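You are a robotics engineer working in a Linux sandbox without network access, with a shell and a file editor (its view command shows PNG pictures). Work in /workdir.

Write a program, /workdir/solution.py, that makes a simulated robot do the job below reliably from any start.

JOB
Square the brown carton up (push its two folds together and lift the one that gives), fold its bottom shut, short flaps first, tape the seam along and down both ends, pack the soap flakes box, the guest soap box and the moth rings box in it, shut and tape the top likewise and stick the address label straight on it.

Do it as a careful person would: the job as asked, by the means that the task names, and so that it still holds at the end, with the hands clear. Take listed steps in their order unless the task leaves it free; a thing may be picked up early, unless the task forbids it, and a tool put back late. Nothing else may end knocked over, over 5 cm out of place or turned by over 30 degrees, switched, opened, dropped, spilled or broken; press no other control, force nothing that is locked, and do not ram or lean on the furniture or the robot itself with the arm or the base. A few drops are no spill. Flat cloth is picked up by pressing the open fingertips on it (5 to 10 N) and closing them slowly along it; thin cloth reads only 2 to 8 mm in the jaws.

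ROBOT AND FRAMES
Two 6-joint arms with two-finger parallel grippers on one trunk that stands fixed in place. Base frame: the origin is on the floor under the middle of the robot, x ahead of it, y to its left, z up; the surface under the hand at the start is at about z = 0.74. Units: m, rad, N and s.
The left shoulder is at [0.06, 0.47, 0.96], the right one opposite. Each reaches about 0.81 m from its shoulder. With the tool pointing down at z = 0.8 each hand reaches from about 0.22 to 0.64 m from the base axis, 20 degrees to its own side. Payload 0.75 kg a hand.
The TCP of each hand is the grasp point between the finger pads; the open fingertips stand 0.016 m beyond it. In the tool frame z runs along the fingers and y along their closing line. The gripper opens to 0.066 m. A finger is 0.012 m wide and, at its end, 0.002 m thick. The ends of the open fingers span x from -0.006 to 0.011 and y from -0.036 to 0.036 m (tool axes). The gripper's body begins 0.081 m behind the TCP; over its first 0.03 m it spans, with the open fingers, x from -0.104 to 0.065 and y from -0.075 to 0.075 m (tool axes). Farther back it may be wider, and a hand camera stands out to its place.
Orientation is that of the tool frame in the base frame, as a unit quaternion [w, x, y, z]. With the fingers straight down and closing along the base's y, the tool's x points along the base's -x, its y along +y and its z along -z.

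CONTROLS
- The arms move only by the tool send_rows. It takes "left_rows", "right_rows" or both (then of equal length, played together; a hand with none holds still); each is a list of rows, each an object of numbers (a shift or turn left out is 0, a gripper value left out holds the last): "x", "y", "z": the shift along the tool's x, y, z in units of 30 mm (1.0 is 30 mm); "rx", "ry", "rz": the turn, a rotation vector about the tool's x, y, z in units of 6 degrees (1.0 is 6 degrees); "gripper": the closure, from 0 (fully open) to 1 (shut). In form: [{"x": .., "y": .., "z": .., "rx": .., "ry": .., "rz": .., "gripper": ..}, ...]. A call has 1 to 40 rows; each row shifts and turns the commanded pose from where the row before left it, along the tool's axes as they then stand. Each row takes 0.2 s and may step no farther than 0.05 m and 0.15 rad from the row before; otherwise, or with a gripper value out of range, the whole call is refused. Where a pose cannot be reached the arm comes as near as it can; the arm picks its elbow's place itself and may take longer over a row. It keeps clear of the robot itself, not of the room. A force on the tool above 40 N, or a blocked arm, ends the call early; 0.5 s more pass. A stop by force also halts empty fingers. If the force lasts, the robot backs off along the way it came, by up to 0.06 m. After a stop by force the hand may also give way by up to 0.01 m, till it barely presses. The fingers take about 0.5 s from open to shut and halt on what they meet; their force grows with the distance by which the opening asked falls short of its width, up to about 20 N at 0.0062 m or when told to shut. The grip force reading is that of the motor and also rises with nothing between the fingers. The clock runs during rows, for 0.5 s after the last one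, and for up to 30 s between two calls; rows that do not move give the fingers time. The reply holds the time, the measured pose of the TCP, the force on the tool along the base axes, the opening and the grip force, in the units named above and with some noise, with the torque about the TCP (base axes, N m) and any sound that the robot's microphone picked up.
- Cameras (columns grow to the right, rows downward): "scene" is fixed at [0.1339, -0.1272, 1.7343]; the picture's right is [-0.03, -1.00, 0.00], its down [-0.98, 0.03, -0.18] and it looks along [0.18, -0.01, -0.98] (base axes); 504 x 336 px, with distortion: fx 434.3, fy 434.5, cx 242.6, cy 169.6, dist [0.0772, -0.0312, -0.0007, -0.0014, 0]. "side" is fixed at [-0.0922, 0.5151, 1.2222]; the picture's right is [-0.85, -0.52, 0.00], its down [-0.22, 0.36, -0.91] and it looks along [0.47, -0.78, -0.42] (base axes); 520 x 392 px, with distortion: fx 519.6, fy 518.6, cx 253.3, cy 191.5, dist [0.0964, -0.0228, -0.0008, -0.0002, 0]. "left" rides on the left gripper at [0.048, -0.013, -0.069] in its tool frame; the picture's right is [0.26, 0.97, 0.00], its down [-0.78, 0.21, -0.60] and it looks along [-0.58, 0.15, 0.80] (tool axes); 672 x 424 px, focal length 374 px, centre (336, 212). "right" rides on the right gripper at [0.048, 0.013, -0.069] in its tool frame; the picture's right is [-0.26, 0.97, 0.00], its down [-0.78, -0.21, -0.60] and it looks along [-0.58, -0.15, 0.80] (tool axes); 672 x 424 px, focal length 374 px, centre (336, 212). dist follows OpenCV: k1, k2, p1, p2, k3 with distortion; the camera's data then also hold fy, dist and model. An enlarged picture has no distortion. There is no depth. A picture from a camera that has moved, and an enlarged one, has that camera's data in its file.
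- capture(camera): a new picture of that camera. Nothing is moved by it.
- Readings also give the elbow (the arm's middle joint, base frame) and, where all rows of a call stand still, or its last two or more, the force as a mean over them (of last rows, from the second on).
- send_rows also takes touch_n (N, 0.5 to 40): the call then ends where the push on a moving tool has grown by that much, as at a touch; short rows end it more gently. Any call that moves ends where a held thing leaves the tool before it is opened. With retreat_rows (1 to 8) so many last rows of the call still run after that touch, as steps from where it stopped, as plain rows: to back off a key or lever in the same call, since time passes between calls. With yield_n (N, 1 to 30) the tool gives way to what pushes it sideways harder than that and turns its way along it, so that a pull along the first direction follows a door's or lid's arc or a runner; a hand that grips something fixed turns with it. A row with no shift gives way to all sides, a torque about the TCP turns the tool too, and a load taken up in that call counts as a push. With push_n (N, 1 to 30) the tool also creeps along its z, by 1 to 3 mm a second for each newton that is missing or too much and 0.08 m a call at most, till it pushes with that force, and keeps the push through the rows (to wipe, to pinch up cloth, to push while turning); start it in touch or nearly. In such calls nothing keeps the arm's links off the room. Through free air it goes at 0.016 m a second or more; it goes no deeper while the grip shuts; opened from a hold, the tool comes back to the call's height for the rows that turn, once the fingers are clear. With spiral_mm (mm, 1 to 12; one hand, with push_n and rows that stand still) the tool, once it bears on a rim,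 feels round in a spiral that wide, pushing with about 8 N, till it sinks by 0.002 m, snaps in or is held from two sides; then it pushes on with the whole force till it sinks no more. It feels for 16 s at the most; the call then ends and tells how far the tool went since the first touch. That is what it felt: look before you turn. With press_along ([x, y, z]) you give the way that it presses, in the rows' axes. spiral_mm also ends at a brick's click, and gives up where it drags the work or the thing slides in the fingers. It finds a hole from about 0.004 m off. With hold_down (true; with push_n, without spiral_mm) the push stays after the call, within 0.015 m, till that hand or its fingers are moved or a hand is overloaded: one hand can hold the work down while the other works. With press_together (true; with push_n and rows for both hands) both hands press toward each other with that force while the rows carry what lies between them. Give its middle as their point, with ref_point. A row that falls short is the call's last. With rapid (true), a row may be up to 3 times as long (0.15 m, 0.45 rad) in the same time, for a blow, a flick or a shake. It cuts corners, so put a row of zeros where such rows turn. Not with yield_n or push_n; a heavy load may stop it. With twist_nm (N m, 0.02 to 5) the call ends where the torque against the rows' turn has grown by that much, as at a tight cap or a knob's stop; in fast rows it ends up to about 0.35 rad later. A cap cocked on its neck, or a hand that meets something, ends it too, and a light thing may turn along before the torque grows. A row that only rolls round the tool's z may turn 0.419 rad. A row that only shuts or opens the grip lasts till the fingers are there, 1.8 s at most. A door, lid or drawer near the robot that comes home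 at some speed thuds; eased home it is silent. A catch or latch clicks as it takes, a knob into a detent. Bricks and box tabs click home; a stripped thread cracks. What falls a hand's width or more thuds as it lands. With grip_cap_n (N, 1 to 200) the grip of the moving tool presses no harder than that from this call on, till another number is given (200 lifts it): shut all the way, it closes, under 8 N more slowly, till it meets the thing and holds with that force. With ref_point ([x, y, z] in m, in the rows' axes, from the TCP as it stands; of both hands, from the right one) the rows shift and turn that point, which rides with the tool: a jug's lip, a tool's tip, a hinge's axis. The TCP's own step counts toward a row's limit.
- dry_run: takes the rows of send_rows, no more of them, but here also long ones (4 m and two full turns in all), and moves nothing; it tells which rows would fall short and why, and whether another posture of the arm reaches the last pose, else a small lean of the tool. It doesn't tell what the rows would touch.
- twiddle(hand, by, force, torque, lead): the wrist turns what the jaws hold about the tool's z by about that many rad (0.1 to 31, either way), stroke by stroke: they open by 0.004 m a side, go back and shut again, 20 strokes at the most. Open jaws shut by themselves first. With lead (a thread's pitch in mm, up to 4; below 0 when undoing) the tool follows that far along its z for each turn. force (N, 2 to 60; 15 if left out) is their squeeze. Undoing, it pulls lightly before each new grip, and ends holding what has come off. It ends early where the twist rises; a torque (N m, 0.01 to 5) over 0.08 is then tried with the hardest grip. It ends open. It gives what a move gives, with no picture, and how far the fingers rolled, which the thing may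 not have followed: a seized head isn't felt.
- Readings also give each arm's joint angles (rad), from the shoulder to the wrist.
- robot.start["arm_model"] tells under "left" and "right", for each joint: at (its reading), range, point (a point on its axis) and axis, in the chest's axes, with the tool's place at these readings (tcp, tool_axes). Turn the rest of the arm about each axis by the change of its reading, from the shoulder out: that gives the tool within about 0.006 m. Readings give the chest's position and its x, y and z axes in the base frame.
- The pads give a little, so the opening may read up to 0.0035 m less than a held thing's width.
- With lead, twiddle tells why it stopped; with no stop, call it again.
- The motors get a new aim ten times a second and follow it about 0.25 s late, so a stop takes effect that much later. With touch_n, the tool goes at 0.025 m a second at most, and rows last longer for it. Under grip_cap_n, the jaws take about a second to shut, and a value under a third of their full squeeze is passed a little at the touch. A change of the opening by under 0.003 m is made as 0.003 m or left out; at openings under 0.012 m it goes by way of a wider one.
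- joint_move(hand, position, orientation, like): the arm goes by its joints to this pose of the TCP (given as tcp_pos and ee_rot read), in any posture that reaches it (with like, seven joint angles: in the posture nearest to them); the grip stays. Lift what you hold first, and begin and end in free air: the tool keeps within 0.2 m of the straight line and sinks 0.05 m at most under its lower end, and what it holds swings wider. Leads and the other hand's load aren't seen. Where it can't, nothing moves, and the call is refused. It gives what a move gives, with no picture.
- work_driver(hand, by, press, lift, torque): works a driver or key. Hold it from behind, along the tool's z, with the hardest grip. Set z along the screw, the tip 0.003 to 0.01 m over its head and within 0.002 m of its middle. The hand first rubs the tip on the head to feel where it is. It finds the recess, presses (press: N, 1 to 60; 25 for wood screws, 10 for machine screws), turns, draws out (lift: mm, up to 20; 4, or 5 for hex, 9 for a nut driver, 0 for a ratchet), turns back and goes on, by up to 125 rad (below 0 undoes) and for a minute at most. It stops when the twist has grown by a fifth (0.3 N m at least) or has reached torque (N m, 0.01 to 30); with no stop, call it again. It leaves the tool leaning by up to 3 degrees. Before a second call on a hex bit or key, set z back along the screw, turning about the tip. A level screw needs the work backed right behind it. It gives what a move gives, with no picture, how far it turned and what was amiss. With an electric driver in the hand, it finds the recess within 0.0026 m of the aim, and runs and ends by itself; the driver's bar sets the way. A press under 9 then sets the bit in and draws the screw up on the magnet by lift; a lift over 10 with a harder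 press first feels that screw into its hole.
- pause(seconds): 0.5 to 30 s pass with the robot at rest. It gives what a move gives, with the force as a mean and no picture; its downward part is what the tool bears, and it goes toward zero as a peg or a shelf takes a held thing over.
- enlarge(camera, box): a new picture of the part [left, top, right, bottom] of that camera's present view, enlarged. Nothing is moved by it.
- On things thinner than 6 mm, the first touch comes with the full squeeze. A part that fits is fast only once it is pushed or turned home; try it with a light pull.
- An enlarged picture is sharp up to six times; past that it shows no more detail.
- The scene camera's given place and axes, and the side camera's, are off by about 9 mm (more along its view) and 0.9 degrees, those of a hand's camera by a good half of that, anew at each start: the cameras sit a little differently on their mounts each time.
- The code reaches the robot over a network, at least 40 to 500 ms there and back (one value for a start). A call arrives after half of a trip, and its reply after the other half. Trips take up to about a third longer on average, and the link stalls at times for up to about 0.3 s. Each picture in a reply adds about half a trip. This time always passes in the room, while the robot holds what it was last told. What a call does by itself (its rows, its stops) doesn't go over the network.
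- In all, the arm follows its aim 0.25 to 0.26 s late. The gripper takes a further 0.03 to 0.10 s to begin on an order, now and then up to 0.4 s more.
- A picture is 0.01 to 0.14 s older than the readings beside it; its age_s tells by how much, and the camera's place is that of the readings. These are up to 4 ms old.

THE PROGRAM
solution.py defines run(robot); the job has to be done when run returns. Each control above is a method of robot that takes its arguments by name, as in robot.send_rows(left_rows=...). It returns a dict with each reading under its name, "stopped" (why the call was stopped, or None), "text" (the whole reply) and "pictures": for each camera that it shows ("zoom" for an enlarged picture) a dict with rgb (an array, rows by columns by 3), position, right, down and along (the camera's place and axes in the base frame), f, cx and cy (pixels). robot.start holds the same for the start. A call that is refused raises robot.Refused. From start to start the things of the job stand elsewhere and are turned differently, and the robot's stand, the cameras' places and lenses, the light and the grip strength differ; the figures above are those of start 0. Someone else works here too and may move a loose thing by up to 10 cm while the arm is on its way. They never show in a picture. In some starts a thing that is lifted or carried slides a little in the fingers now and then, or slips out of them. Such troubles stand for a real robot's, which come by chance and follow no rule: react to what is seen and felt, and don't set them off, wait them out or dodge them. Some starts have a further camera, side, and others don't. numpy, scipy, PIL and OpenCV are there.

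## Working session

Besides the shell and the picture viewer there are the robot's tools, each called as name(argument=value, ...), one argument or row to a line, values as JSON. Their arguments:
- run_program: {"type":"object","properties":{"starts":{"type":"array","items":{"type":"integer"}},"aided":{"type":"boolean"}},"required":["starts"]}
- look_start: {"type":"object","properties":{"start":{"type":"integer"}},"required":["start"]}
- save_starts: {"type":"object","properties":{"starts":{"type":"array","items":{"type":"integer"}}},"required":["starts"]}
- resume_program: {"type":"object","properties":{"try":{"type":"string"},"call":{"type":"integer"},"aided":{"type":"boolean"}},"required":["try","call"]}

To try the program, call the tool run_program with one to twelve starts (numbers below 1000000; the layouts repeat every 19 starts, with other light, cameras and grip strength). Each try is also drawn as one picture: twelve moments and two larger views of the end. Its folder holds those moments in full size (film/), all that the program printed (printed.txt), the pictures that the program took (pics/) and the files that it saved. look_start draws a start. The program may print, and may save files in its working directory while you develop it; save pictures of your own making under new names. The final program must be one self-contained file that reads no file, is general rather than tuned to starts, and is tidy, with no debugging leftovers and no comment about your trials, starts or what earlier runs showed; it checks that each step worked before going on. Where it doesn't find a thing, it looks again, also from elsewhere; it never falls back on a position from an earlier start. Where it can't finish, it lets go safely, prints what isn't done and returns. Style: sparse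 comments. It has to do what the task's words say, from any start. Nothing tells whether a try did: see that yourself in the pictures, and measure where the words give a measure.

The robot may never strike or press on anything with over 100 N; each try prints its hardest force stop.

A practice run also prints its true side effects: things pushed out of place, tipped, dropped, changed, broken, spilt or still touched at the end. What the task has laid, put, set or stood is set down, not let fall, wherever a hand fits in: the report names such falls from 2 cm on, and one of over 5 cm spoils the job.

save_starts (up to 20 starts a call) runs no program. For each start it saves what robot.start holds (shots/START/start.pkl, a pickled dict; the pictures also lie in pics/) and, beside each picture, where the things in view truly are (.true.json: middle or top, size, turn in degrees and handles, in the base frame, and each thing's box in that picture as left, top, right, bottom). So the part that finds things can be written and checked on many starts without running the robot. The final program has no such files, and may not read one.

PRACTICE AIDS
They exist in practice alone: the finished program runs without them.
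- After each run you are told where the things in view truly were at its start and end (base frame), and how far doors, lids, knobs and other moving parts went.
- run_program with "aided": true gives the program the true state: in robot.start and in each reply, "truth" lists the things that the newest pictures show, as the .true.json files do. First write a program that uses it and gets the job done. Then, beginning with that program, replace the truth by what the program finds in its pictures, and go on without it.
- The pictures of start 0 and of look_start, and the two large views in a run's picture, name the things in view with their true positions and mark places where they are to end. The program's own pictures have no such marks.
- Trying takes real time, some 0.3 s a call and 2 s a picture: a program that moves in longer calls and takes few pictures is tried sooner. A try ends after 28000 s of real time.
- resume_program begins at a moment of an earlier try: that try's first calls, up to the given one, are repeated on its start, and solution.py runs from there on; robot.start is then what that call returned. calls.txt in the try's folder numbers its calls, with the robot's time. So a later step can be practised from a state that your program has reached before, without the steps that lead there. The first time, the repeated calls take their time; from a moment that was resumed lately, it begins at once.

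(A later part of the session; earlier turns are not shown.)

run_program(
  starts=[121,122,123,124,125,126,127,128,129,130],
)

```text
start 121: the program ran to its end; ended at 1416 s after 829 calls; force stops 0; side effects: none; picture: runs/106_start121/film.png
truly, at the start (base frame, m): brown carton middle [0.422, -0.251, 0.742], turned -97.0 degrees; soap flakes box middle [0.399, -0.053, 0.77], turned 38.0 degrees; brown carton inside top [0.38, -0.246, 0.818], turned -97.0 degrees; guest soap box middle [0.402, 0.087, 0.76], turned -6.0 degrees; moth rings box middle [0.301, 0.048, 0.771], turned 85.0 degrees; address label middle [0.536, 0.014, 0.815], turned -71.0 degrees; label feeder middle [0.561, 0.022, 0.777], turned -71.0 degrees; brown carton left bottom flap middle [0.344, -0.211, 0.748], turned to 0.0 degrees (shut 90.0, open 0.0); brown carton left wall middle [0.426, -0.221, 0.748], turned to 2.0 degrees (shut 90.0, open 0.0); brown carton front bottom flap middle [0.336, -0.24, 0.742], turned to 0.0 degrees (shut 90.0, open 0.0); brown carton left top flap middle [0.508, -0.231, 0.748], turned to 0.0 degrees (shut 90.0, open 0.0); brown carton back bottom flap middle [0.319, -0.389, 0.751], turned to 0.0 degrees (shut 90.0, open 0.0); brown carton back wall middle [0.404, -0.399, 0.751], turned to 178.0 degrees (shut 90.0, open 0.0); brown carton right bottom flap middle [0.319, -0.42, 0.744], turned to -0.0 degrees (shut 90.0, open 0.0); brown carton front top flap middle [0.508, -0.261, 0.742], turned to 0.0 degrees (shut 90.0, open 0.0); brown carton back top flap middle [0.49, -0.41, 0.751], turned to 0.0 degrees (shut 90.0, open 0.0)
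truly, at the end (base frame, m): brown carton middle [0.376, -0.224, 0.79], turned -92.0 degrees; soap flakes box middle [0.309, -0.267, 0.777], turned -91.0 degrees; brown carton inside top [0.3, -0.222, 0.748], turned -92.0 degrees; guest soap box middle [0.273, -0.19, 0.767], turned -91.0 degrees; moth rings box middle [0.345, -0.198, 0.778], turned -91.0 degrees; address label middle [0.269, -0.222, 0.84], turned 178.0 degrees; brown carton right top flap middle [0.296, -0.294, 0.834], turned to 89.9 degrees (shut 90.0, open 0.0); red tape gun middle [0.385, -0.636, 0.769], turned -12.0 degrees; brown carton right wall middle [0.296, -0.332, 0.79], turned to 87.4 degrees (shut 90.0, open 0.0)
truly, parts that move: brown carton left bottom flap turns from 90 (shut) to 0 (open) degrees: 0 at the start, 0 to 93 on the way, 89.7 at the end; brown carton left wall turns from 90 (shut) to 0 (open) degrees: 2 at the start, 2 to 91.7 on the way, 87.4 at the end; brown carton front bottom flap turns from 90 (shut) to 0 (open) degrees: 0 at the start, -5.4 to 90.4 on the way, 90 at the end; brown carton left top flap turns from 90 (shut) to 0 (open) degrees: 0 at the start, -53.4 to 90 on the way, 89.9 at the end; brown carton back bottom flap turns from 90 (shut) to 0 (open) degrees: 0 at the start, -5.2 to 90.3 on the way, 90 at the end; brown carton back wall turns from 90 (shut) to 0 (open) degrees: 178 at the start, 88.3 to 178 on the way, 92.6 at the end; brown carton right bottom flap turns from 90 (shut) to 0 (open) degrees: -0 at the start, -0 to 93 on the way, 89.7 at the end; brown carton front top flap turns from 90 (shut) to 0 (open) degrees: 0 at the start, -47.8 to 90.3 on the way, 90.2 at the end
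The carton is packed, taped and labelled.

start 122: the program ran to its end; ended at 1428 s after 809 calls; force stops 0; side effects: none; picture: runs/106_start122/film.png
truly, at the start (base frame, m): brown carton middle [0.39, -0.2, 0.742], turned -90.0 degrees; soap flakes box middle [0.393, 0.028, 0.77], turned -172.0 degrees; brown carton inside top [0.348, -0.2, 0.818], turned -90.0 degrees; guest soap box middle [0.339, 0.153, 0.76], turned 6.0 degrees; moth rings box middle [0.275, 0.06, 0.771], turned -90.0 degrees; address label middle [0.494, 0.06, 0.815], turned -90.0 degrees; brown carton left wall middle [0.39, -0.17, 0.748], turned to 2.0 degrees (shut 90.0, open 0.0); brown carton left bottom flap middle [0.308, -0.17, 0.748], turned to 0.0 degrees (shut 90.0, open 0.0); brown carton front bottom flap middle [0.304, -0.2, 0.742], turned to 0.0 degrees (shut 90.0, open 0.0); brown carton left top flap middle [0.473, -0.17, 0.748], turned to 0.0 degrees (shut 90.0, open 0.0); brown carton back wall middle [0.39, -0.35, 0.751], turned to 178.0 degrees (shut 90.0, open 0.0); brown carton back bottom flap middle [0.304, -0.35, 0.751], turned to 0.0 degrees (shut 90.0, open 0.0); brown carton front top flap middle [0.477, -0.2, 0.742], turned to 0.0 degrees (shut 90.0, open 0.0); brown carton right wall middle [0.39, -0.38, 0.744], turned to 2.0 degrees (shut 90.0, open 0.0); brown carton right bottom flap middle [0.308, -0.38, 0.744], turned to -0.0 degrees (shut 90.0, open 0.0); brown carton back top flap middle [0.477, -0.35, 0.751], turned to 0.0 degrees (shut 90.0, open 0.0)
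truly, at the end (base frame, m): brown carton middle [0.42, -0.168, 0.79], turned -95.0 degrees; soap flakes box middle [0.354, -0.203, 0.777], turned 85.0 degrees; brown carton inside top [0.343, -0.161, 0.748], turned -95.0 degrees; guest soap box middle [0.319, -0.123, 0.767], turned -95.0 degrees; moth rings box middle [0.388, -0.131, 0.778], turned 85.0 degrees; address label middle [0.314, -0.157, 0.84], turned 175.0 degrees; red tape gun middle [0.404, -0.577, 0.769], turned 0.0 degrees
truly, parts that move: brown carton left wall turns from 90 (shut) to 0 (open) degrees: 2 at the start, 2 to 91.3 on the way, 89.5 at the end; brown carton left bottom flap turns from 90 (shut) to 0 (open) degrees: 0 at the start, 0 to 90 on the way, 89.7 at the end; brown carton front bottom flap turns from 90 (shut) to 0 (open) degrees: 0 at the start, -6.3 to 90.3 on the way, 90 at the end; brown carton left top flap turns from 90 (shut) to 0 (open) degrees: 0 at the start, -53.4 to 90 on the way, 89.9 at the end; brown carton back wall turns from 90 (shut) to 0 (open) degrees: 178 at the start, 88.7 to 178 on the way, 90.5 at the end; brown carton back bottom flap turns from 90 (shut) to 0 (open) degrees: 0 at the start, -2.3 to 90.3 on the way, 90 at the end; brown carton front top flap turns from 90 (shut) to 0 (open) degrees: 0 at the start, -45.8 to 90.3 on the way, 90.2 at the end; brown carton right wall turns from 90 (shut) to 0 (open) degrees: 2 at the start, 2 to 91.3 on the way, 89.5 at the end
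Try 1 of 6: no room for the left hand to work.
The carton is packed, taped and labelled.

start 123: the program ran to its end; ended at 1340 s after 769 calls; force stops 0; side effects: none; picture: runs/106_start123/film.png
truly, at the start (base frame, m): brown carton middle [0.349, -0.131, 0.742], turned -93.0 degrees; soap flakes box middle [0.337, 0.082, 0.77], turned -97.0 degrees; brown carton inside top [0.307, -0.128, 0.818], turned -93.0 degrees; guest soap box middle [0.336, 0.189, 0.76], turned -134.0 degrees; moth rings box middle [0.225, 0.115, 0.771], turned -115.0 degrees; address label middle [0.486, 0.107, 0.815], turned -75.0 degrees; label feeder middle [0.511, 0.114, 0.777], turned -75.0 degrees; brown carton left wall middle [0.351, -0.101, 0.748], turned to 2.0 degrees (shut 90.0, open 0.0); brown carton left bottom flap middle [0.268, -0.096, 0.748], turned to 0.0 degrees (shut 90.0, open 0.0); brown carton front bottom flap middle [0.263, -0.126, 0.742], turned to 0.0 degrees (shut 90.0, open 0.0); brown carton left top flap middle [0.433, -0.106, 0.748], turned to 0.0 degrees (shut 90.0, open 0.0); brown carton back wall middle [0.34, -0.28, 0.751], turned to 178.0 degrees (shut 90.0, open 0.0); brown carton front top flap middle [0.435, -0.136, 0.742], turned to 0.0 degrees (shut 90.0, open 0.0); brown carton back bottom flap middle [0.254, -0.275, 0.751], turned to 0.0 degrees (shut 90.0, open 0.0); brown carton back top flap middle [0.426, -0.286, 0.751], turned to 0.0 degrees (shut 90.0, open 0.0); brown carton right wall middle [0.338, -0.311, 0.744], turned to 2.0 degrees (shut 90.0, open 0.0)
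truly, at the end (base frame, m): brown carton middle [0.431, -0.157, 0.79], turned -94.0 degrees; soap flakes box middle [0.362, -0.195, 0.777], turned -94.0 degrees; brown carton inside top [0.354, -0.152, 0.748], turned -94.0 degrees; guest soap box middle [0.331, -0.117, 0.767], turned -95.0 degrees; moth rings box middle [0.397, -0.13, 0.778], turned 176.0 degrees; address label middle [0.326, -0.147, 0.84], turned 175.0 degrees; red tape gun middle [0.471, -0.576, 0.769], turned 20.0 degrees
truly, parts that move: brown carton left wall turns from 90 (shut) to 0 (open) degrees: 2 at the start, 2 to 91.1 on the way, 88 at the end; brown carton left bottom flap turns from 90 (shut) to 0 (open) degrees: 0 at the start, 0 to 95.2 on the way, 89.7 at the end; brown carton front bottom flap turns from 90 (shut) to 0 (open) degrees: 0 at the start, -5.2 to 90.4 on the way, 90 at the end; brown carton left top flap turns from 90 (shut) to 0 (open) degrees: 0 at the start, -53.3 to 90 on the way, 89.9 at the end; brown carton back wall turns from 90 (shut) to 0 (open) degrees: 178 at the start, 88.9 to 178 on the way, 92 at the end; brown carton front top flap turns from 90 (shut) to 0 (open) degrees: 0 at the start, -47.5 to 90.3 on the way, 90.2 at the end; brown carton back bottom flap turns from 90 (shut) to 0 (open) degrees: 0 at the start, -5.8 to 90.3 on the way, 90 at the end; brown carton back top flap turns from 90 (shut) to 0 (open) degrees: 0 at the start, -45.4 to 90.3 on the way, 90.3 at the end
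The carton is packed, taped and labelled.

start 124: the program ran to its end; ended at 881 s after 606 calls; force stops 0; side effects: none; picture: runs/106_start124/film.png
truly, at the start (base frame, m): brown carton middle [0.423, -0.125, 0.742], turned -118.0 degrees; soap flakes box middle [0.401, 0.093, 0.77], turned -168.0 degrees; brown carton inside top [0.386, -0.105, 0.818], turned -118.0 degrees; guest soap box middle [0.402, 0.199, 0.76], turned -47.0 degrees; moth rings box middle [0.302, 0.177, 0.771], turned 36.0 degrees; address label middle [0.517, 0.182, 0.815], turned -98.0 degrees; brown carton left bottom flap middle [0.364, -0.06, 0.748], turned to 0.0 degrees (shut 90.0, open 0.0); brown carton front bottom flap middle [0.347, -0.085, 0.742], turned to 0.0 degrees (shut 90.0, open 0.0); brown carton left wall middle [0.437, -0.098, 0.748], turned to 2.0 degrees (shut 90.0, open 0.0); brown carton back bottom flap middle [0.277, -0.217, 0.751], turned to 0.0 degrees (shut 90.0, open 0.0); brown carton back wall middle [0.354, -0.257, 0.751], turned to 178.0 degrees (shut 90.0, open 0.0); brown carton right bottom flap middle [0.267, -0.246, 0.744], turned to -0.0 degrees (shut 90.0, open 0.0); label feeder middle [0.543, 0.179, 0.777], turned -98.0 degrees; brown carton left top flap middle [0.51, -0.136, 0.748], turned to 0.0 degrees (shut 90.0, open 0.0); brown carton front top flap middle [0.5, -0.165, 0.742], turned to 0.0 degrees (shut 90.0, open 0.0); brown carton right wall middle [0.339, -0.284, 0.744], turned to 2.0 degrees (shut 90.0, open 0.0)
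truly, at the end (base frame, m): brown carton middle [0.36, 0.067, 0.742], turned -84.0 degrees; soap flakes box middle [0.45, 0.327, 0.77], turned -89.0 degrees; brown carton inside top [0.318, 0.063, 0.818], turned -84.0 degrees; guest soap box middle [0.377, 0.425, 0.76], turned -89.0 degrees; moth rings box middle [0.257, 0.423, 0.771], turned 1.0 degrees; address label middle [0.517, 0.182, 0.815], turned -98.0 degrees; red tape gun middle [0.387, -0.499, 0.769], turned -18.0 degrees
truly, parts that move: brown carton left bottom flap turns from 90 (shut) to 0 (open) degrees: 0 at the start, 0 to 0.4 on the way, 0.3 at the end; brown carton front bottom flap turns from 90 (shut) to 0 (open) degrees: 0 at the start, -0.1 to 0.1 on the way, 0 at the end; brown carton left wall turns from 90 (shut) to 0 (open) degrees: 2 at the start, 2 to 2.1 on the way, 2 at the end; brown carton back bottom flap turns from 90 (shut) to 0 (open) degrees: 0 at the start, 0 to 0.5 on the way, 0.3 at the end; brown carton back wall turns from 90 (shut) to 0 (open) degrees: 178 at the start, 178 to 178 on the way, 178 at the end; brown carton right bottom flap turns from 90 (shut) to 0 (open) degrees: -0 at the start, -0.1 to -0 on the way, 0 at the end; brown carton left top flap turns from 90 (shut) to 0 (open) degrees: 0 at the start, -0.3 to 0.4 on the way, 0.3 at the end; brown carton front top flap turns from 90 (shut) to 0 (open) degrees: 0 at the start, 0 to 0.4 on the way, 0 at the end
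Try 1 of 6: the carton does not open.
Try 2 of 6: the carton does not open.
Try 3 of 6: the carton does not open.
Try 4 of 6: the carton does not open.
Try 5 of 6: the carton does not open.
Try 6 of 6: the carton does not open.
Could not square the carton up: every try failed.
Not done: square the carton up; stand it on its head; fold the bottom shut; tape the bottom; turn the carton over; spread the top flaps; pack the soap flakes box; pack the guest soap box; pack the moth rings box; fold the top shut; tape the top; stick the label on; check the label; take the hands away

start 125: the program ran to its end; ended at 1583 s after 810 calls; force stops 0; side effects: none; picture: runs/106_start125/film.png
truly, at the start (base frame, m): soap flakes box middle [0.45, 0.187, 0.77], turned -127.0 degrees; brown carton inside top [0.426, 0.011, 0.818], turned -83.0 degrees; guest soap box middle [0.391, 0.293, 0.76], turned 154.0 degrees; moth rings box middle [0.321, 0.185, 0.771], turned -93.0 degrees; address label middle [0.608, 0.225, 0.815], turned -94.0 degrees; brown carton front bottom flap middle [0.382, 0.006, 0.742], turned to 0.0 degrees (shut 90.0, open 0.0); brown carton left bottom flap middle [0.383, 0.036, 0.748], turned to 0.0 degrees (shut 90.0, open 0.0); brown carton back bottom flap middle [0.4, -0.143, 0.751], turned to 0.0 degrees (shut 90.0, open 0.0); brown carton right bottom flap middle [0.407, -0.172, 0.744], turned to -0.0 degrees (shut 90.0, open 0.0); label feeder middle [0.634, 0.224, 0.777], turned -94.0 degrees; brown carton left wall middle [0.465, 0.046, 0.748], turned to 2.0 degrees (shut 90.0, open 0.0); brown carton back wall middle [0.486, -0.133, 0.751], turned to 178.0 degrees (shut 90.0, open 0.0); brown carton right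 wall middle [0.489, -0.163, 0.744], turned to 2.0 degrees (shut 90.0, open 0.0); brown carton left top flap middle [0.547, 0.056, 0.748], turned to 0.0 degrees (shut 90.0, open 0.0); brown carton front top flap middle [0.554, 0.026, 0.742], turned to 0.0 degrees (shut 90.0, open 0.0); brown carton back top flap middle [0.571, -0.123, 0.751], turned to 0.0 degrees (shut 90.0, open 0.0)
truly, at the end (base frame, m): brown carton middle [0.428, -0.155, 0.79], turned -91.0 degrees; soap flakes box middle [0.36, -0.195, 0.777], turned -91.0 degrees; brown carton inside top [0.351, -0.154, 0.748], turned -91.0 degrees; guest soap box middle [0.323, -0.118, 0.767], turned 89.0 degrees; moth rings box middle [0.396, -0.122, 0.778], turned 89.0 degrees; address label middle [0.318, -0.146, 0.84], turned 179.0 degrees
truly, parts that move: brown carton front bottom flap turns from 90 (shut) to 0 (open) degrees: 0 at the start, -6.5 to 90.3 on the way, 90 at the end; brown carton left bottom flap turns from 90 (shut) to 0 (open) degrees: 0 at the start, 0 to 90 on the way, 89.7 at the end; brown carton back bottom flap turns from 90 (shut) to 0 (open) degrees: 0 at the start, -3 to 90.3 on the way, 90 at the end; brown carton right bottom flap turns from 90 (shut) to 0 (open) degrees: -0 at the start, -0 to 94.8 on the way, 89.7 at the end; brown carton left wall turns from 90 (shut) to 0 (open) degrees: 2 at the start, 2 to 90.1 on the way, 89.6 at the end; brown carton back wall turns from 90 (shut) to 0 (open) degrees: 178 at the start, 89.9 to 178 on the way, 90.4 at the end; brown carton right wall turns from 90 (shut) to 0 (open) degrees: 2 at the start, 2 to 90.1 on the way, 89.6 at the end; brown carton left top flap turns from 90 (shut) to 0 (open) degrees: 0 at the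 start, -53.2 to 90 on the way, 89.9 at the end
The carton is packed, taped and labelled.

start 126: the program ran to its end; ended at 1567 s after 866 calls; force stops 0; side effects: none; picture: runs/106_start126/film.png
truly, at the start (base frame, m): soap flakes box middle [0.41, 0.114, 0.77], turned -94.0 degrees; brown carton inside top [0.435, -0.185, 0.818], turned -82.0 degrees; guest soap box middle [0.448, 0.23, 0.76], turned -92.0 degrees; moth rings box middle [0.322, 0.153, 0.771], turned -96.0 degrees; address label middle [0.553, 0.154, 0.815], turned -76.0 degrees; brown carton back wall middle [0.498, -0.328, 0.751], turned to 178.0 degrees (shut 90.0, open 0.0); brown carton back bottom flap middle [0.413, -0.34, 0.751], turned to 0.0 degrees (shut 90.0, open 0.0); brown carton right wall middle [0.502, -0.358, 0.744], turned to 2.0 degrees (shut 90.0, open 0.0); brown carton right bottom flap middle [0.421, -0.369, 0.744], turned to -0.0 degrees (shut 90.0, open 0.0); brown carton front bottom flap middle [0.391, -0.192, 0.742], turned to 0.0 degrees (shut 90.0, open 0.0); brown carton back top flap middle [0.584, -0.316, 0.751], turned to 0.0 degrees (shut 90.0, open 0.0); brown carton left wall middle [0.472, -0.15, 0.748], turned to 2.0 degrees (shut 90.0, open 0.0); brown carton left bottom flap middle [0.391, -0.161, 0.748], turned to 0.0 degrees (shut 90.0, open 0.0); brown carton front top flap middle [0.562, -0.167, 0.742], turned to 0.0 degrees (shut 90.0, open 0.0); brown carton left top flap middle [0.554, -0.138, 0.748], turned to 0.0 degrees (shut 90.0, open 0.0); red tape gun middle [0.519, -0.514, 0.769], turned -10.0 degrees
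truly, at the end (base frame, m): brown carton middle [0.436, -0.158, 0.79], turned -92.0 degrees; soap flakes box middle [0.371, -0.197, 0.777], turned -91.0 degrees; brown carton inside top [0.359, -0.156, 0.748], turned -92.0 degrees; guest soap box middle [0.334, -0.122, 0.767], turned -91.0 degrees; moth rings box middle [0.404, -0.13, 0.778], turned 179.0 degrees; address label middle [0.328, -0.153, 0.84], turned 178.0 degrees
truly, parts that move: brown carton back wall turns from 90 (shut) to 0 (open) degrees: 178 at the start, 87.5 to 178 on the way, 90.5 at the end; brown carton back bottom flap turns from 90 (shut) to 0 (open) degrees: 0 at the start, -5.3 to 90.3 on the way, 90 at the end; brown carton right wall turns from 90 (shut) to 0 (open) degrees: 2 at the start, 2 to 92.5 on the way, 89.5 at the end; brown carton right bottom flap turns from 90 (shut) to 0 (open) degrees: -0 at the start, -0 to 93 on the way, 89.7 at the end; brown carton front bottom flap turns from 90 (shut) to 0 (open) degrees: 0 at the start, -6.5 to 90.3 on the way, 90 at the end; brown carton back top flap turns from 90 (shut) to 0 (open) degrees: 0 at the start, -45 to 90.3 on the way, 90.2 at the end; brown carton left wall turns from 90 (shut) to 0 (open) degrees: 2 at the start, 2 to 92.5 on the way, 89.5 at the end; brown carton left bottom flap turns from 90 (shut) to 0 (open) degrees: 0 at the start, 0 to 90 on the way, 89.7 at the end
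Try 1 of 6: the carton does not open.
Try 2 of 6: the carton does not open.
The carton is packed, taped and labelled.

start 127: the program ran to its end; ended at 1435 s after 786 calls; force stops 0; side effects: none; picture: runs/106_start127/film.png
truly, at the start (base frame, m): brown carton middle [0.403, -0.29, 0.742], turned -105.0 degrees; soap flakes box middle [0.413, -0.044, 0.77], turned -66.0 degrees; brown carton inside top [0.362, -0.279, 0.818], turned -105.0 degrees; guest soap box middle [0.41, 0.059, 0.76], turned 78.0 degrees; moth rings box middle [0.275, 0.005, 0.771], turned -74.0 degrees; address label middle [0.549, 0.026, 0.815], turned -94.0 degrees; label feeder middle [0.575, 0.025, 0.777], turned -94.0 degrees; brown carton left bottom flap middle [0.331, -0.24, 0.748], turned to 0.0 degrees (shut 90.0, open 0.0); brown carton back wall middle [0.364, -0.435, 0.751], turned to 178.0 degrees (shut 90.0, open 0.0); brown carton left wall middle [0.41, -0.261, 0.748], turned to 2.0 degrees (shut 90.0, open 0.0); brown carton back top flap middle [0.447, -0.457, 0.751], turned to 0.0 degrees (shut 90.0, open 0.0); brown carton left top flap middle [0.49, -0.282, 0.748], turned to 0.0 degrees (shut 90.0, open 0.0); brown carton front top flap middle [0.486, -0.312, 0.742], turned to 0.0 degrees (shut 90.0, open 0.0); brown carton front bottom flap middle [0.319, -0.268, 0.742], turned to 0.0 degrees (shut 90.0, open 0.0); brown carton back bottom flap middle [0.28, -0.413, 0.751], turned to 0.0 degrees (shut 90.0, open 0.0); carton leaflet middle [0.661, -0.286, 0.873], turned -86.0 degrees
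truly, at the end (base frame, m): brown carton middle [0.435, -0.153, 0.79], turned -91.0 degrees; soap flakes box middle [0.37, -0.193, 0.777], turned -91.0 degrees; brown carton inside top [0.358, -0.152, 0.748], turned -91.0 degrees; guest soap box middle [0.333, -0.116, 0.767], turned -91.0 degrees; moth rings box middle [0.402, -0.119, 0.778], turned -91.0 degrees; address label middle [0.325, -0.148, 0.84], turned 178.0 degrees; red tape gun middle [0.398, -0.651, 0.769], turned -22.0 degrees
truly, parts that move: brown carton left bottom flap turns from 90 (shut) to 0 (open) degrees: 0 at the start, 0 to 94.4 on the way, 89.7 at the end; brown carton back wall turns from 90 (shut) to 0 (open) degrees: 178 at the start, 88 to 178 on the way, 91.3 at the end; brown carton left wall turns from 90 (shut) to 0 (open) degrees: 2 at the start, 2 to 92 on the way, 88.7 at the end; brown carton back top flap turns from 90 (shut) to 0 (open) degrees: 0 at the start, -45.5 to 90.4 on the way, 90.2 at the end; brown carton left top flap turns from 90 (shut) to 0 (open) degrees: 0 at the start, -55.7 to 93.8 on the way, 89.9 at the end; brown carton front top flap turns from 90 (shut) to 0 (open) degrees: 0 at the start, -48 to 90.3 on the way, 90.2 at the end; brown carton front bottom flap turns from 90 (shut) to 0 (open) degrees: 0 at the start, -6 to 90.4 on the way, 90 at the end; brown carton back bottom flap turns from 90 (shut) to 0 (open) degrees: 0 at the start, -1.5 to 90.3 on the way, 90 at the end
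The carton is packed, taped and labelled.

start 128: the program ran to its end; ended at 1364 s after 793 calls; force stops 0; side effects: none; picture: runs/106_start128/film.png
truly, at the start (base frame, m): brown carton middle [0.402, -0.058, 0.742], turned -70.0 degrees; soap flakes box middle [0.449, 0.158, 0.77], turned -108.0 degrees; brown carton inside top [0.363, -0.072, 0.818], turned -70.0 degrees; guest soap box middle [0.413, 0.255, 0.76], turned -88.0 degrees; moth rings box middle [0.32, 0.122, 0.771], turned -101.0 degrees; address label middle [0.552, 0.153, 0.815], turned -93.0 degrees; brown carton left bottom flap middle [0.314, -0.058, 0.748], turned to 0.0 degrees (shut 90.0, open 0.0); brown carton front bottom flap middle [0.321, -0.087, 0.742], turned to 0.0 degrees (shut 90.0, open 0.0); brown carton left wall middle [0.392, -0.029, 0.748], turned to 2.0 degrees (shut 90.0, open 0.0); brown carton back bottom flap middle [0.373, -0.228, 0.751], turned to 0.0 degrees (shut 90.0, open 0.0); brown carton back wall middle [0.454, -0.198, 0.751], turned to 178.0 degrees (shut 90.0, open 0.0); brown carton right bottom flap middle [0.387, -0.255, 0.744], turned to -0.0 degrees (shut 90.0, open 0.0); brown carton left top flap middle [0.469, -0.001, 0.748], turned to 0.0 degrees (shut 90.0, open 0.0); brown carton front top flap middle [0.483, -0.028, 0.742], turned to 0.0 degrees (shut 90.0, open 0.0); label feeder middle [0.578, 0.152, 0.777], turned -93.0 degrees; brown carton right wall middle [0.464, -0.227, 0.744], turned to 2.0 degrees (shut 90.0, open 0.0)
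truly, at the end (base frame, m): brown carton middle [0.431, -0.151, 0.79], turned -90.0 degrees; soap flakes box middle [0.368, -0.191, 0.777], turned -89.0 degrees; brown carton inside top [0.354, -0.151, 0.748], turned -90.0 degrees; guest soap box middle [0.324, -0.117, 0.767], turned -90.0 degrees; moth rings box middle [0.397, -0.118, 0.778], turned 90.0 degrees; address label middle [0.325, -0.145, 0.84], turned 180.0 degrees
truly, parts that move: brown carton left bottom flap turns from 90 (shut) to 0 (open) degrees: 0 at the start, 0 to 94.6 on the way, 89.7 at the end; brown carton front bottom flap turns from 90 (shut) to 0 (open) degrees: 0 at the start, -6 to 90.4 on the way, 90 at the end; brown carton left wall turns from 90 (shut) to 0 (open) degrees: 2 at the start, 2 to 92 on the way, 89.4 at the end; brown carton back bottom flap turns from 90 (shut) to 0 (open) degrees: 0 at the start, -5.1 to 90.3 on the way, 90 at the end; brown carton back wall turns from 90 (shut) to 0 (open) degrees: 178 at the start, 88 to 178 on the way, 90.6 at the end; brown carton right bottom flap turns from 90 (shut) to 0 (open) degrees: -0 at the start, -0 to 94.9 on the way, 89.7 at the end; brown carton left top flap turns from 90 (shut) to 0 (open) degrees: 0 at the start, -54.1 to 90 on the way, 89.9 at the end; brown carton front top flap turns from 90 (shut) to 0 (open) degrees: 0 at the start, -46.1 to 90.3 on the way, 90.2 at the end
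The carton is packed, taped and labelled.

start 129: the program ran to its end; ended at 1481 s after 822 calls; force stops 0; side effects: none; picture: runs/106_start129/film.png
truly, at the start (base frame, m): brown carton middle [0.433, -0.082, 0.742], turned -91.0 degrees; soap flakes box middle [0.406, 0.098, 0.77], turned -177.0 degrees; brown carton inside top [0.391, -0.082, 0.818], turned -91.0 degrees; guest soap box middle [0.454, 0.224, 0.76], turned -83.0 degrees; moth rings box middle [0.334, 0.135, 0.771], turned -84.0 degrees; address label middle [0.548, 0.181, 0.815], turned -94.0 degrees; brown carton back bottom flap middle [0.345, -0.231, 0.751], turned to 0.0 degrees (shut 90.0, open 0.0); brown carton back wall middle [0.431, -0.232, 0.751], turned to 178.0 degrees (shut 90.0, open 0.0); brown carton right bottom flap middle [0.349, -0.262, 0.744], turned to -0.0 degrees (shut 90.0, open 0.0); brown carton front bottom flap middle [0.346, -0.081, 0.742], turned to 0.0 degrees (shut 90.0, open 0.0); brown carton right wall middle [0.431, -0.263, 0.744], turned to 2.0 degrees (shut 90.0, open 0.0); brown carton left bottom flap middle [0.351, -0.051, 0.748], turned to 0.0 degrees (shut 90.0, open 0.0); brown carton left wall middle [0.433, -0.052, 0.748], turned to 2.0 degrees (shut 90.0, open 0.0); brown carton back top flap middle [0.518, -0.233, 0.751], turned to 0.0 degrees (shut 90.0, open 0.0); brown carton right top flap middle [0.513, -0.263, 0.744], turned to -0.0 degrees (shut 90.0, open 0.0); brown carton front top flap middle [0.519, -0.083, 0.742], turned to 0.0 degrees (shut 90.0, open 0.0)
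truly, at the end (base frame, m): brown carton middle [0.43, -0.156, 0.79], turned -92.0 degrees; soap flakes box middle [0.366, -0.192, 0.777], turned 89.0 degrees; brown carton inside top [0.353, -0.153, 0.748], turned -92.0 degrees; guest soap box middle [0.326, -0.116, 0.767], turned -91.0 degrees; moth rings box middle [0.397, -0.119, 0.778], turned 179.0 degrees; address label middle [0.322, -0.149, 0.84], turned 178.0 degrees
truly, parts that move: brown carton back bottom flap turns from 90 (shut) to 0 (open) degrees: 0 at the start, -4.5 to 90.3 on the way, 90 at the end; brown carton back wall turns from 90 (shut) to 0 (open) degrees: 178 at the start, 88.7 to 178 on the way, 90.4 at the end; brown carton right bottom flap turns from 90 (shut) to 0 (open) degrees: -0 at the start, -0 to 93.5 on the way, 89.7 at the end; brown carton front bottom flap turns from 90 (shut) to 0 (open) degrees: 0 at the start, -3.1 to 90.4 on the way, 90 at the end; brown carton right wall turns from 90 (shut) to 0 (open) degrees: 2 at the start, 2 to 91.3 on the way, 89.6 at the end; brown carton left bottom flap turns from 90 (shut) to 0 (open) degrees: 0 at the start, 0 to 92.9 on the way, 89.7 at the end; brown carton left wall turns from 90 (shut) to 0 (open) degrees: 2 at the start, 2 to 91.3 on the way, 89.6 at the end; brown carton back top flap turns from 90 (shut) to 0 (open) degrees: 0 at the start, -44.3 to 90.3 on the way, 90.2 at the end
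The carton is packed, taped and labelled.

start 130: the program ran to its end; ended at 1496 s after 808 calls; force stops 0; side effects: none; picture: runs/106_start130/film.png
truly, at the start (base frame, m): brown carton middle [0.338, -0.134, 0.742], turned -62.0 degrees; soap flakes box middle [0.405, 0.045, 0.77], turned -86.0 degrees; brown carton inside top [0.3, -0.154, 0.818], turned -62.0 degrees; guest soap box middle [0.361, 0.152, 0.76], turned -41.0 degrees; moth rings box middle [0.307, 0.061, 0.771], turned -90.0 degrees; address label middle [0.524, 0.064, 0.815], turned -90.0 degrees; brown carton back wall middle [0.407, -0.267, 0.751], turned to 178.0 degrees (shut 90.0, open 0.0); brown carton back bottom flap middle [0.33, -0.307, 0.751], turned to 0.0 degrees (shut 90.0, open 0.0); brown carton right wall middle [0.421, -0.294, 0.744], turned to 2.0 degrees (shut 90.0, open 0.0); brown carton left wall middle [0.324, -0.107, 0.748], turned to 2.0 degrees (shut 90.0, open 0.0); brown carton right bottom flap middle [0.348, -0.332, 0.744], turned to -0.0 degrees (shut 90.0, open 0.0); brown carton front bottom flap middle [0.261, -0.174, 0.742], turned to 0.0 degrees (shut 90.0, open 0.0); brown carton back top flap middle [0.483, -0.227, 0.751], turned to 0.0 degrees (shut 90.0, open 0.0); brown carton left bottom flap middle [0.251, -0.145, 0.748], turned to 0.0 degrees (shut 90.0, open 0.0); brown carton right top flap middle [0.494, -0.256, 0.744], turned to -0.0 degrees (shut 90.0, open 0.0); brown carton front top flap middle [0.414, -0.094, 0.742], turned to 0.0 degrees (shut 90.0, open 0.0)
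truly, at the end (base frame, m): brown carton middle [0.428, -0.167, 0.79], turned -93.0 degrees; soap flakes box middle [0.363, -0.206, 0.777], turned -93.0 degrees; brown carton inside top [0.352, -0.162, 0.748], turned -93.0 degrees; guest soap box middle [0.328, -0.126, 0.767], turned -93.0 degrees; moth rings box middle [0.397, -0.132, 0.778], turned 177.0 degrees; address label middle [0.321, -0.155, 0.84], turned 176.0 degrees
truly, parts that move: brown carton back wall turns from 90 (shut) to 0 (open) degrees: 178 at the start, 88.9 to 178 on the way, 91.2 at the end; brown carton back bottom flap turns from 90 (shut) to 0 (open) degrees: 0 at the start, -5.2 to 90.3 on the way, 90 at the end; brown carton right wall turns from 90 (shut) to 0 (open) degrees: 2 at the start, 2 to 91.1 on the way, 88.8 at the end; brown carton left wall turns from 90 (shut) to 0 (open) degrees: 2 at the start, 2 to 91.1 on the way, 88.8 at the end; brown carton right bottom flap turns from 90 (shut) to 0 (open) degrees: -0 at the start, -0 to 93.4 on the way, 89.7 at the end; brown carton front bottom flap turns from 90 (shut) to 0 (open) degrees: 0 at the start, -6.2 to 90.4 on the way, 90 at the end; brown carton back top flap turns from 90 (shut) to 0 (open) degrees: 0 at the start, -45.7 to 90.3 on the way, 90.2 at the end; brown carton left bottom flap turns from 90 (shut) to 0 (open) degrees: 0 at the start, 0 to 93 on the way, 89.7 at the end
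The carton is packed, taped and labelled.
```

```bash
cd /workdir && cp solution.py keep/final_106.py && head -3 runs/106_start124/calls.txt | cut -c1-300; awk 'NR>150' runs/106_start124/calls.txt | cut -c1-140 | sed -n '60,175p' | awk '{printf "%s | ", $0} NR%3==0{print ""}' | cut -c1-260; cat /tmp/w2.py | head -40
```

```text
1 0.8 s joint_move
2 5.2 s send_rows
3 6.0 s joint_move
210 343.9 s capture | 211 348.4 s send_rows | 212 353.2 s send_rows | 
213 354.4 s joint_move | 214 355.4 s send_rows | 215 356.5 s pause | 
216 356.6 s enlarge | 217 356.8 s capture | 218 356.9 s capture | 
219 358.2 s pause | 220 358.3 s enlarge | 221 358.4 s capture | 
222 358.6 s capture | 223 363.1 s send_rows | 224 364.4 s joint_move | 
225 369.6 s send_rows | 226 370.7 s pause | 227 370.8 s enlarge | 
228 374.9 s send_rows | 229 378.7 s send_rows | 230 379.8 s pause | 
231 379.9 s enlarge | 232 380.1 s capture | 233 380.2 s capture | 
234 382.9 s send_rows | 235 384.9 s send_rows | 236 386.0 s pause | 
237 386.1 s enlarge | 238 386.3 s capture | 239 386.5 s capture | 
240 388.3 s send_rows | 241 390.1 s send_rows | 242 391.7 s send_rows | 
243 394.5 s send_rows | 244 396.1 s send_rows | 245 397.9 s send_rows | 
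246 399.0 s pause | 247 399.1 s enlarge | 248 399.3 s capture | 
249 399.4 s capture | 250 401.0 s send_rows | 251 403.0 s send_rows | 
252 404.1 s pause | 253 404.2 s enlarge | 254 404.4 s capture | 
255 404.5 s capture | 256 406.3 s send_rows | 257 408.2 s send_rows | 
258 410.2 s send_rows | 259 411.6 s send_rows | 260 413.4 s send_rows | 
261 415.2 s send_rows | 262 416.8 s send_rows | 263 418.2 s send_rows | 
264 421.8 s send_rows | 265 426.0 s send_rows | 266 430.0 s send_rows | 
267 431.1 s pause | 268 431.2 s enlarge | 269 432.5 s pause | 
270 432.6 s enlarge | 271 433.8 s pause | 272 433.9 s enlarge | 
273 434.1 s capture | 274 435.4 s pause | 275 435.6 s enlarge | 
276 436.7 s pause | 277 436.8 s enlarge | 278 437.0 s capture | 
279 441.4 s send_rows | 280 446.3 s send_rows | 281 447.5 s joint_move | 
282 448.5 s send_rows | 283 449.6 s pause | 284 449.7 s enlarge | 
285 449.8 s capture | 286 450.0 s capture | 287 451.2 s pause | 
288 451.3 s enlarge | 289 451.5 s capture | 290 451.6 s capture | 
291 456.1 s send_rows | 292 457.4 s joint_move | 293 462.6 s send_rows | 
294 463.7 s pause | 295 463.8 s enlarge | 296 467.9 s send_rows | 
297 471.8 s send_rows | 298 472.9 s pause | 299 473.0 s enlarge | 
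300 473.2 s capture | 301 473.4 s capture | 302 476.0 s send_rows | 
303 478.0 s send_rows | 304 479.1 s pause | 305 479.2 s enlarge | 
306 479.4 s capture | 307 479.5 s capture | 308 481.3 s send_rows | 
309 483.1 s send_rows | 310 484.7 s send_rows | 311 487.5 s send_rows | 
312 489.1 s send_rows | 313 490.9 s send_rows | 314 492.1 s pause | 
315 492.2 s enlarge | 316 492.3 s capture | 317 492.5 s capture | 
318 493.9 s send_rows | 319 496.0 s send_rows | 320 497.1 s pause | 
321 497.2 s enlarge | 322 497.4 s capture | 323 497.5 s capture | 
324 499.3 s send_rows | 325 501.1 s send_rows | 
exec(open('/workdir/tools/load.py').read())
for run in sys.argv[1:]:
    D=data(run); k0=0; looks=[l for l in D['looks'] if l[3].name=='carton']
    for n,tag,k,r,heard in D['trace']:
        if tag=='stop_fold.down' and k!='pause': k0=0; c=[l[3] for l in looks if l[0]<=n][-1]; print(run,'yaw %.0f'%c.yaw,'cz %.1f'%((c.z-.74)*1000))
        if tag in('stop_fold.down','stop_fold.squeeze') and k!='pause' and k0<5:
            k0+=1; out=[];P=[]
            for h in HANDS:
                A=Arms.__new__(Arms); A.last=r; p,R=forward(h,A.read_joints(h)+D['fix'][h][6:])
                t=[(p+R@vec(-.001,s*.033,.016)-c.at())@c.axes*1000 for s in (1,-1)]; t.sort(key=lambda v:v[1]); P.append((t[0]+t[1])/2)
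                z=R[:,2]@c.axes
                out+=['%s x %.0f %.0f z %.1f %.1f lean %.1f'%(h[0].upper(),t[0][0],t[1][0],t[0][2],t[1][2],-SIDE[h]*math.degrees(math.atan2(z[0],-z[2]))),'F %3.0f %3.0f |'%tuple((np.array(r[h+'_wrist_force'])@c.axes)[::2])]
            if k0>1: print('  ',*out,'d %.0f'%norm(P[1]-P[0]))
```

View /workdir/runs/106_start124/film.png

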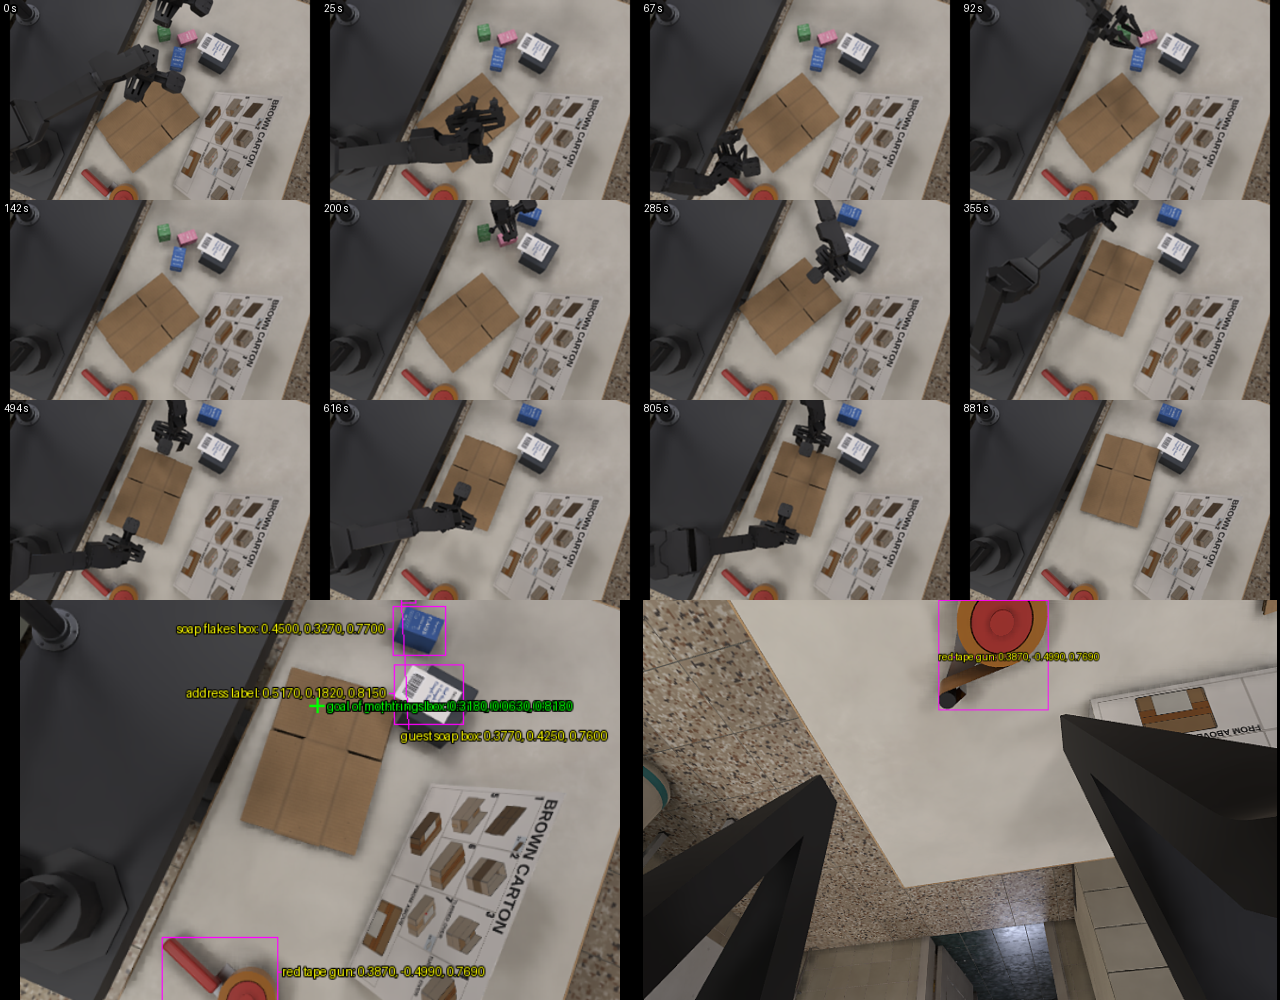

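```bash
cd /workdir && cat p/x_dev.py | cut -c1-220; ls /tmp/*.py | tail -20
```

```text
def run(robot):
    import resource, pickle, io, base64, time, traceback, zlib
    G = globals(); out = open('log.txt', 'w'); shots = []; looks = []; trace = []
    class Rec:
        def __init__(s, r): s.r = r; s.n = 0; s.Refused = r.Refused; s.start = r.start; s.truth = {}; s.tag = ''; s.clock = 0; s.drop = np.random.default_rng().uniform(*DROP) if DROP and not ('scene' in r.start.get('pict
        def __getattr__(s, k):
            def f(**kw):
                if DROP and s.drop is not None and k == 'send_rows' and 'right_rows' in kw and job.held:
                    for i, row in enumerate(kw['right_rows']):
                        s.drop -= 0.03 * math.hypot(row['x'], row['y'], row['z'])
                        if s.drop < 0:
                            s.drop = None; s.r.send_rows(right_rows=kw['right_rows'][:i] + [dict(row, gripper=0.4)]); s.r.send_rows(right_rows=[dict(gripper=1.0)])
                            r = dict(s.r.pause(seconds=1.0), stopped='dropped'); s.n += 3
                            g = [t for t in s.r.capture(camera='scene').get('truth', []) if 'gun' in t['name']]; s.n += 1
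                            print('DROPPED at', r['right_tcp_pos'], [(t['centre'], t['yaw'], t['tilt']) for t in g]); shots.append((s.n, 'scene', job.eyes.stated('scene'), NOTHING))
                            return r
                try: r = getattr(s.r, k)(**kw)
                except s.Refused as e: say('REFUSED', k, e); raise
                s.n += 1; s.clock = r.get('clock', s.clock)
                for t in r.get('truth') or []: s.truth[t['name']] = dict(t, call=s.n)
                if 'left_width' in r:
                    heard = [l for l in r['text'].split('\n') if l.startswith('heard')]
                    trace.append((s.n, s.tag, k, {a: b for a, b in r.items() if a not in ('truth', 'text', 'pictures')}, heard))
                    if k != 'pause' or heard or r.get('stopped'):
                        F = lambda h: np.round(r[h + '_wrist_force']).astype(int).tolist()
                        say('  ', s.tag, k[:5], *(f"{h[0].upper()}{F(h)} w{r[h + '_width'] * 1000:.1f}" for h in HANDS if h + '_rows' in kw or kw.get('hand') == h), *heard)
                if r.get('stopped') or 'out of reach' in r['text']: say('STOP', k, r['stopped'], [l for l in r['text'].split('\n') if 'reach' in l])
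                return r
            return f
    rec = Rec(robot)
    import builtins
    def say(*a): builtins.print(rec.n, *a, file=out, flush=True)
    class P(pickle.Pickler):
        def persistent_id(s, o):
            if o is rec: return '*'
            if callable(o) and G.get(getattr(o, '__name__', None)) is o and getattr(o, '__module__', None) == __name__: return o.__name__
    class U(pickle.Unpickler):
        def persistent_load(s, k): return rec if k == '*' else G[k]
    def dumps(o): b = io.BytesIO(); P(b).dump(o); return b.getvalue()
    import builtins; G['print'] = lambda *a: (say('NOTE', rec.tag, *a), builtins.print(rec.n, rec.tag, *a))
    locate0, best0 = locate, best_fit
    take0, refine0, search0, look0, do0, ready0, views0 = Eyes.take, refine, search, Worker.look, Worker.do, Worker.ready, Worker.views_of
    def take(s, name, box=None):
        v = take0(s, name, box); v.shot = len(shots); shots.append((rec.n, name, v.given, v.robot_shape)); return v
    def keep(f, views, cover): rec.fit = f.thing.but(), f.share, [v.shot for v in views], None, cover; return f
    def locate1(thing, views, cover): return keep(locate0(thing, views, cover), views, cover)
    def best1(guesses, views, cover=NOTHING): return keep(best0(guesses, views, cover), views, cover)
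    def show(t): return f'{t.x * 1000:.0f},{t.y * 1000:.0f},{t.yaw:.1f}' + (f' w{t.wall:.0f} n{t.near:.0f} r{t.right:.0f} f{t.far:.0f} l{t.left:.0f}' if isinstance(t, Carton) else '')
    def truth(t):
        T = {k: v for k, v in rec.truth.items() if v['call'] > rec.n - 5}; o = T.get({'carton': 'brown carton', 'tape gun': 'red tape gun'}.get(t.name, t.name))
        s = f"{o['centre']} {o['yaw']} t{o['tilt']}" if o else '-'
        if t.name == 'carton':
            end = 'top' if t.legs else 'bottom'; now = lambda k: '%.0f' % T['brown carton ' + k]['now'] if 'brown carton ' + k in T else '?'
            s += ' w' + now('left wall') + '/' + now('right wall') + ' ' + ' '.join(k[0].upper() + now(f'{k} {end} flap') for k in ('front', 'right', 'back', 'left'))
        return s
    def look(s, thing, *a, **k):
        before = thing.but(); rec.fit = None; first = len(shots)
        try: return look0(s, thing, *a, **k)
        finally:
            if rec.fit: looks.append((rec.n, rec.tag, before, thing.but(), rec.fit, dict(rec.truth), list(range(first, len(shots)))))
            say(f'LOOK#{len(looks) - 1}', thing.name, show(before), '->', show(rec.fit[0]) if rec.fit else '', f'share {rec.fit[1]:.2f}' if rec.fit else '', ''.join(shots[i][1][0] for i in range(first, len(shots))), '| T
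    def do(s, phase, *strokes, **k): rec.tag = strokes[0].make.__name__ + '.' + phase; return do0(s, phase, *strokes, **k)
    def ready(s, *strokes, **k):
        rec.tag = 'to ' + strokes[0].make.__name__
        try: return ready0(s, *strokes, **k)
        finally: say('READY', *(f'{t.make.__name__} {t.hand} {t.variant} {1000 * (t.slack or 0):.0f}' for t in strokes))
    measure0 = Job.measure_gun; rec.best = 0
    def refine1(*a): f = refine0(*a); rec.best = max(rec.best, f.share); return f
    G['refine'] = refine1
    def measure(s):
        before = s.held.but(); first = len(shots); rec.best = 0
        try: return measure0(s)
        finally:
            h = s.held; g = rec.truth.get('red tape gun'); p, R = s.arms.pose('right'); t = ''
            if g and g.get('handles'):
                a, d = R.T @ (np.array(g['handles'][0]) - p), R.T @ (np.array(g['centre']) - g['handles'][0]); t = (a * 1000).round(), round(math.degrees(math.atan2(-d[0], d[2])), 1)
            if h and len(shots) > first:
                say(f'GUN#{len(looks)} {h.x * 1000:.1f},{h.y * 1000:.1f},{h.z * 1000:.1f} swing {h.swing:.1f} share {rec.best:.2f} | T', t)
                looks.append((rec.n, rec.tag, before, h.but(), None, dict(rec.truth), list(range(first, len(shots)))))
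    Eyes.take, Worker.look, Worker.do, Worker.ready, Job.measure_gun, G['locate'], G['best_fit'] = take, look, do, ready, measure, locate1, best1
    recover0, seek0 = Job.recover, Worker.seek
    def recover(s):
        rec.tag = 'recover'; recover0(s); say('RECOVERED', *(f'{t.name[:4]} {show(t)} T {truth(t)};' for t in s.things.values()))
    def seek(s, t, v):
        try: seek0(s, t, v)
        finally: say('SEEK', t.name, show(t), getattr(t, 'size', ''), '| T', truth(t))
    Job.recover, Worker.seek = recover, seek
    if RESUME and robot.start.get('clock') != 0:
        r = robot.pause(seconds=0.5); far = lambda j: sum(np.abs(np.subtract(j[0].arms.last[h + '_joint angles'], r[h + '_joint angles'])).sum() for h in HANDS)
        job, first, rec.n = min((U(io.BytesIO(zlib.decompress(base64.b64decode(b)))).load() for b in RESUME), key=far); rec.n += 1
    else:
        job, first = Job(rec), 0
    say('LIMITS', *(resource.getrlimit(k) for k in (resource.RLIMIT_AS, resource.RLIMIT_DATA, resource.RLIMIT_CPU)))
    t0 = time.time(); status = 'finished'
    try:
        for i, (what, step, *args) in list(enumerate(job.steps()))[first:first + 1 if LAST == 0 else LAST]:
            open(f'state{i}.pkl', 'wb').write(dumps((job, i, rec.n))); say(f'STEP {i} {what} clock {rec.clock:.0f} real {time.time() - t0:.0f} MB {resource.getrusage(0).ru_maxrss // 1024}')
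            job.attempt(step, *args)
        open(f'state{i + 1}.pkl', 'wb').write(dumps((job, i + 1, rec.n)))
    except Exception as e:
        status = f'{i} {what}: {e!r}'; say('FAILED', rec.tag, traceback.format_exc()[-700:])
        try: job.arms.pause(); [job.eyes.take(n) for n in (*job.eyes.fixed, *HANDS)]
        except Exception: pass
    finally:
        open('data.pkl', 'wb').write(dumps(dict(shots=shots, looks=looks, trace=trace, fix=job.eyes.fix, white=job.eyes.white, truth=rec.truth)))
    builtins.print(status, f'| call {rec.n} real {time.time() - t0:.0f} MB {resource.getrusage(0).ru_maxrss // 1024}')
/tmp/t5.py
/tmp/t6.py
/tmp/t7.py
/tmp/t7r.py
/tmp/t8.py
/tmp/t9.py
/tmp/u1.py
/tmp/u2.py
/tmp/u3.py
/tmp/u4.py
/tmp/u5.py
/tmp/v1.py
/tmp/v2.py
/tmp/v3.py
/tmp/v4.py
/tmp/v5.py
/tmp/v6.py
/tmp/w1.py
/tmp/w2.py
/tmp/x1.py
```

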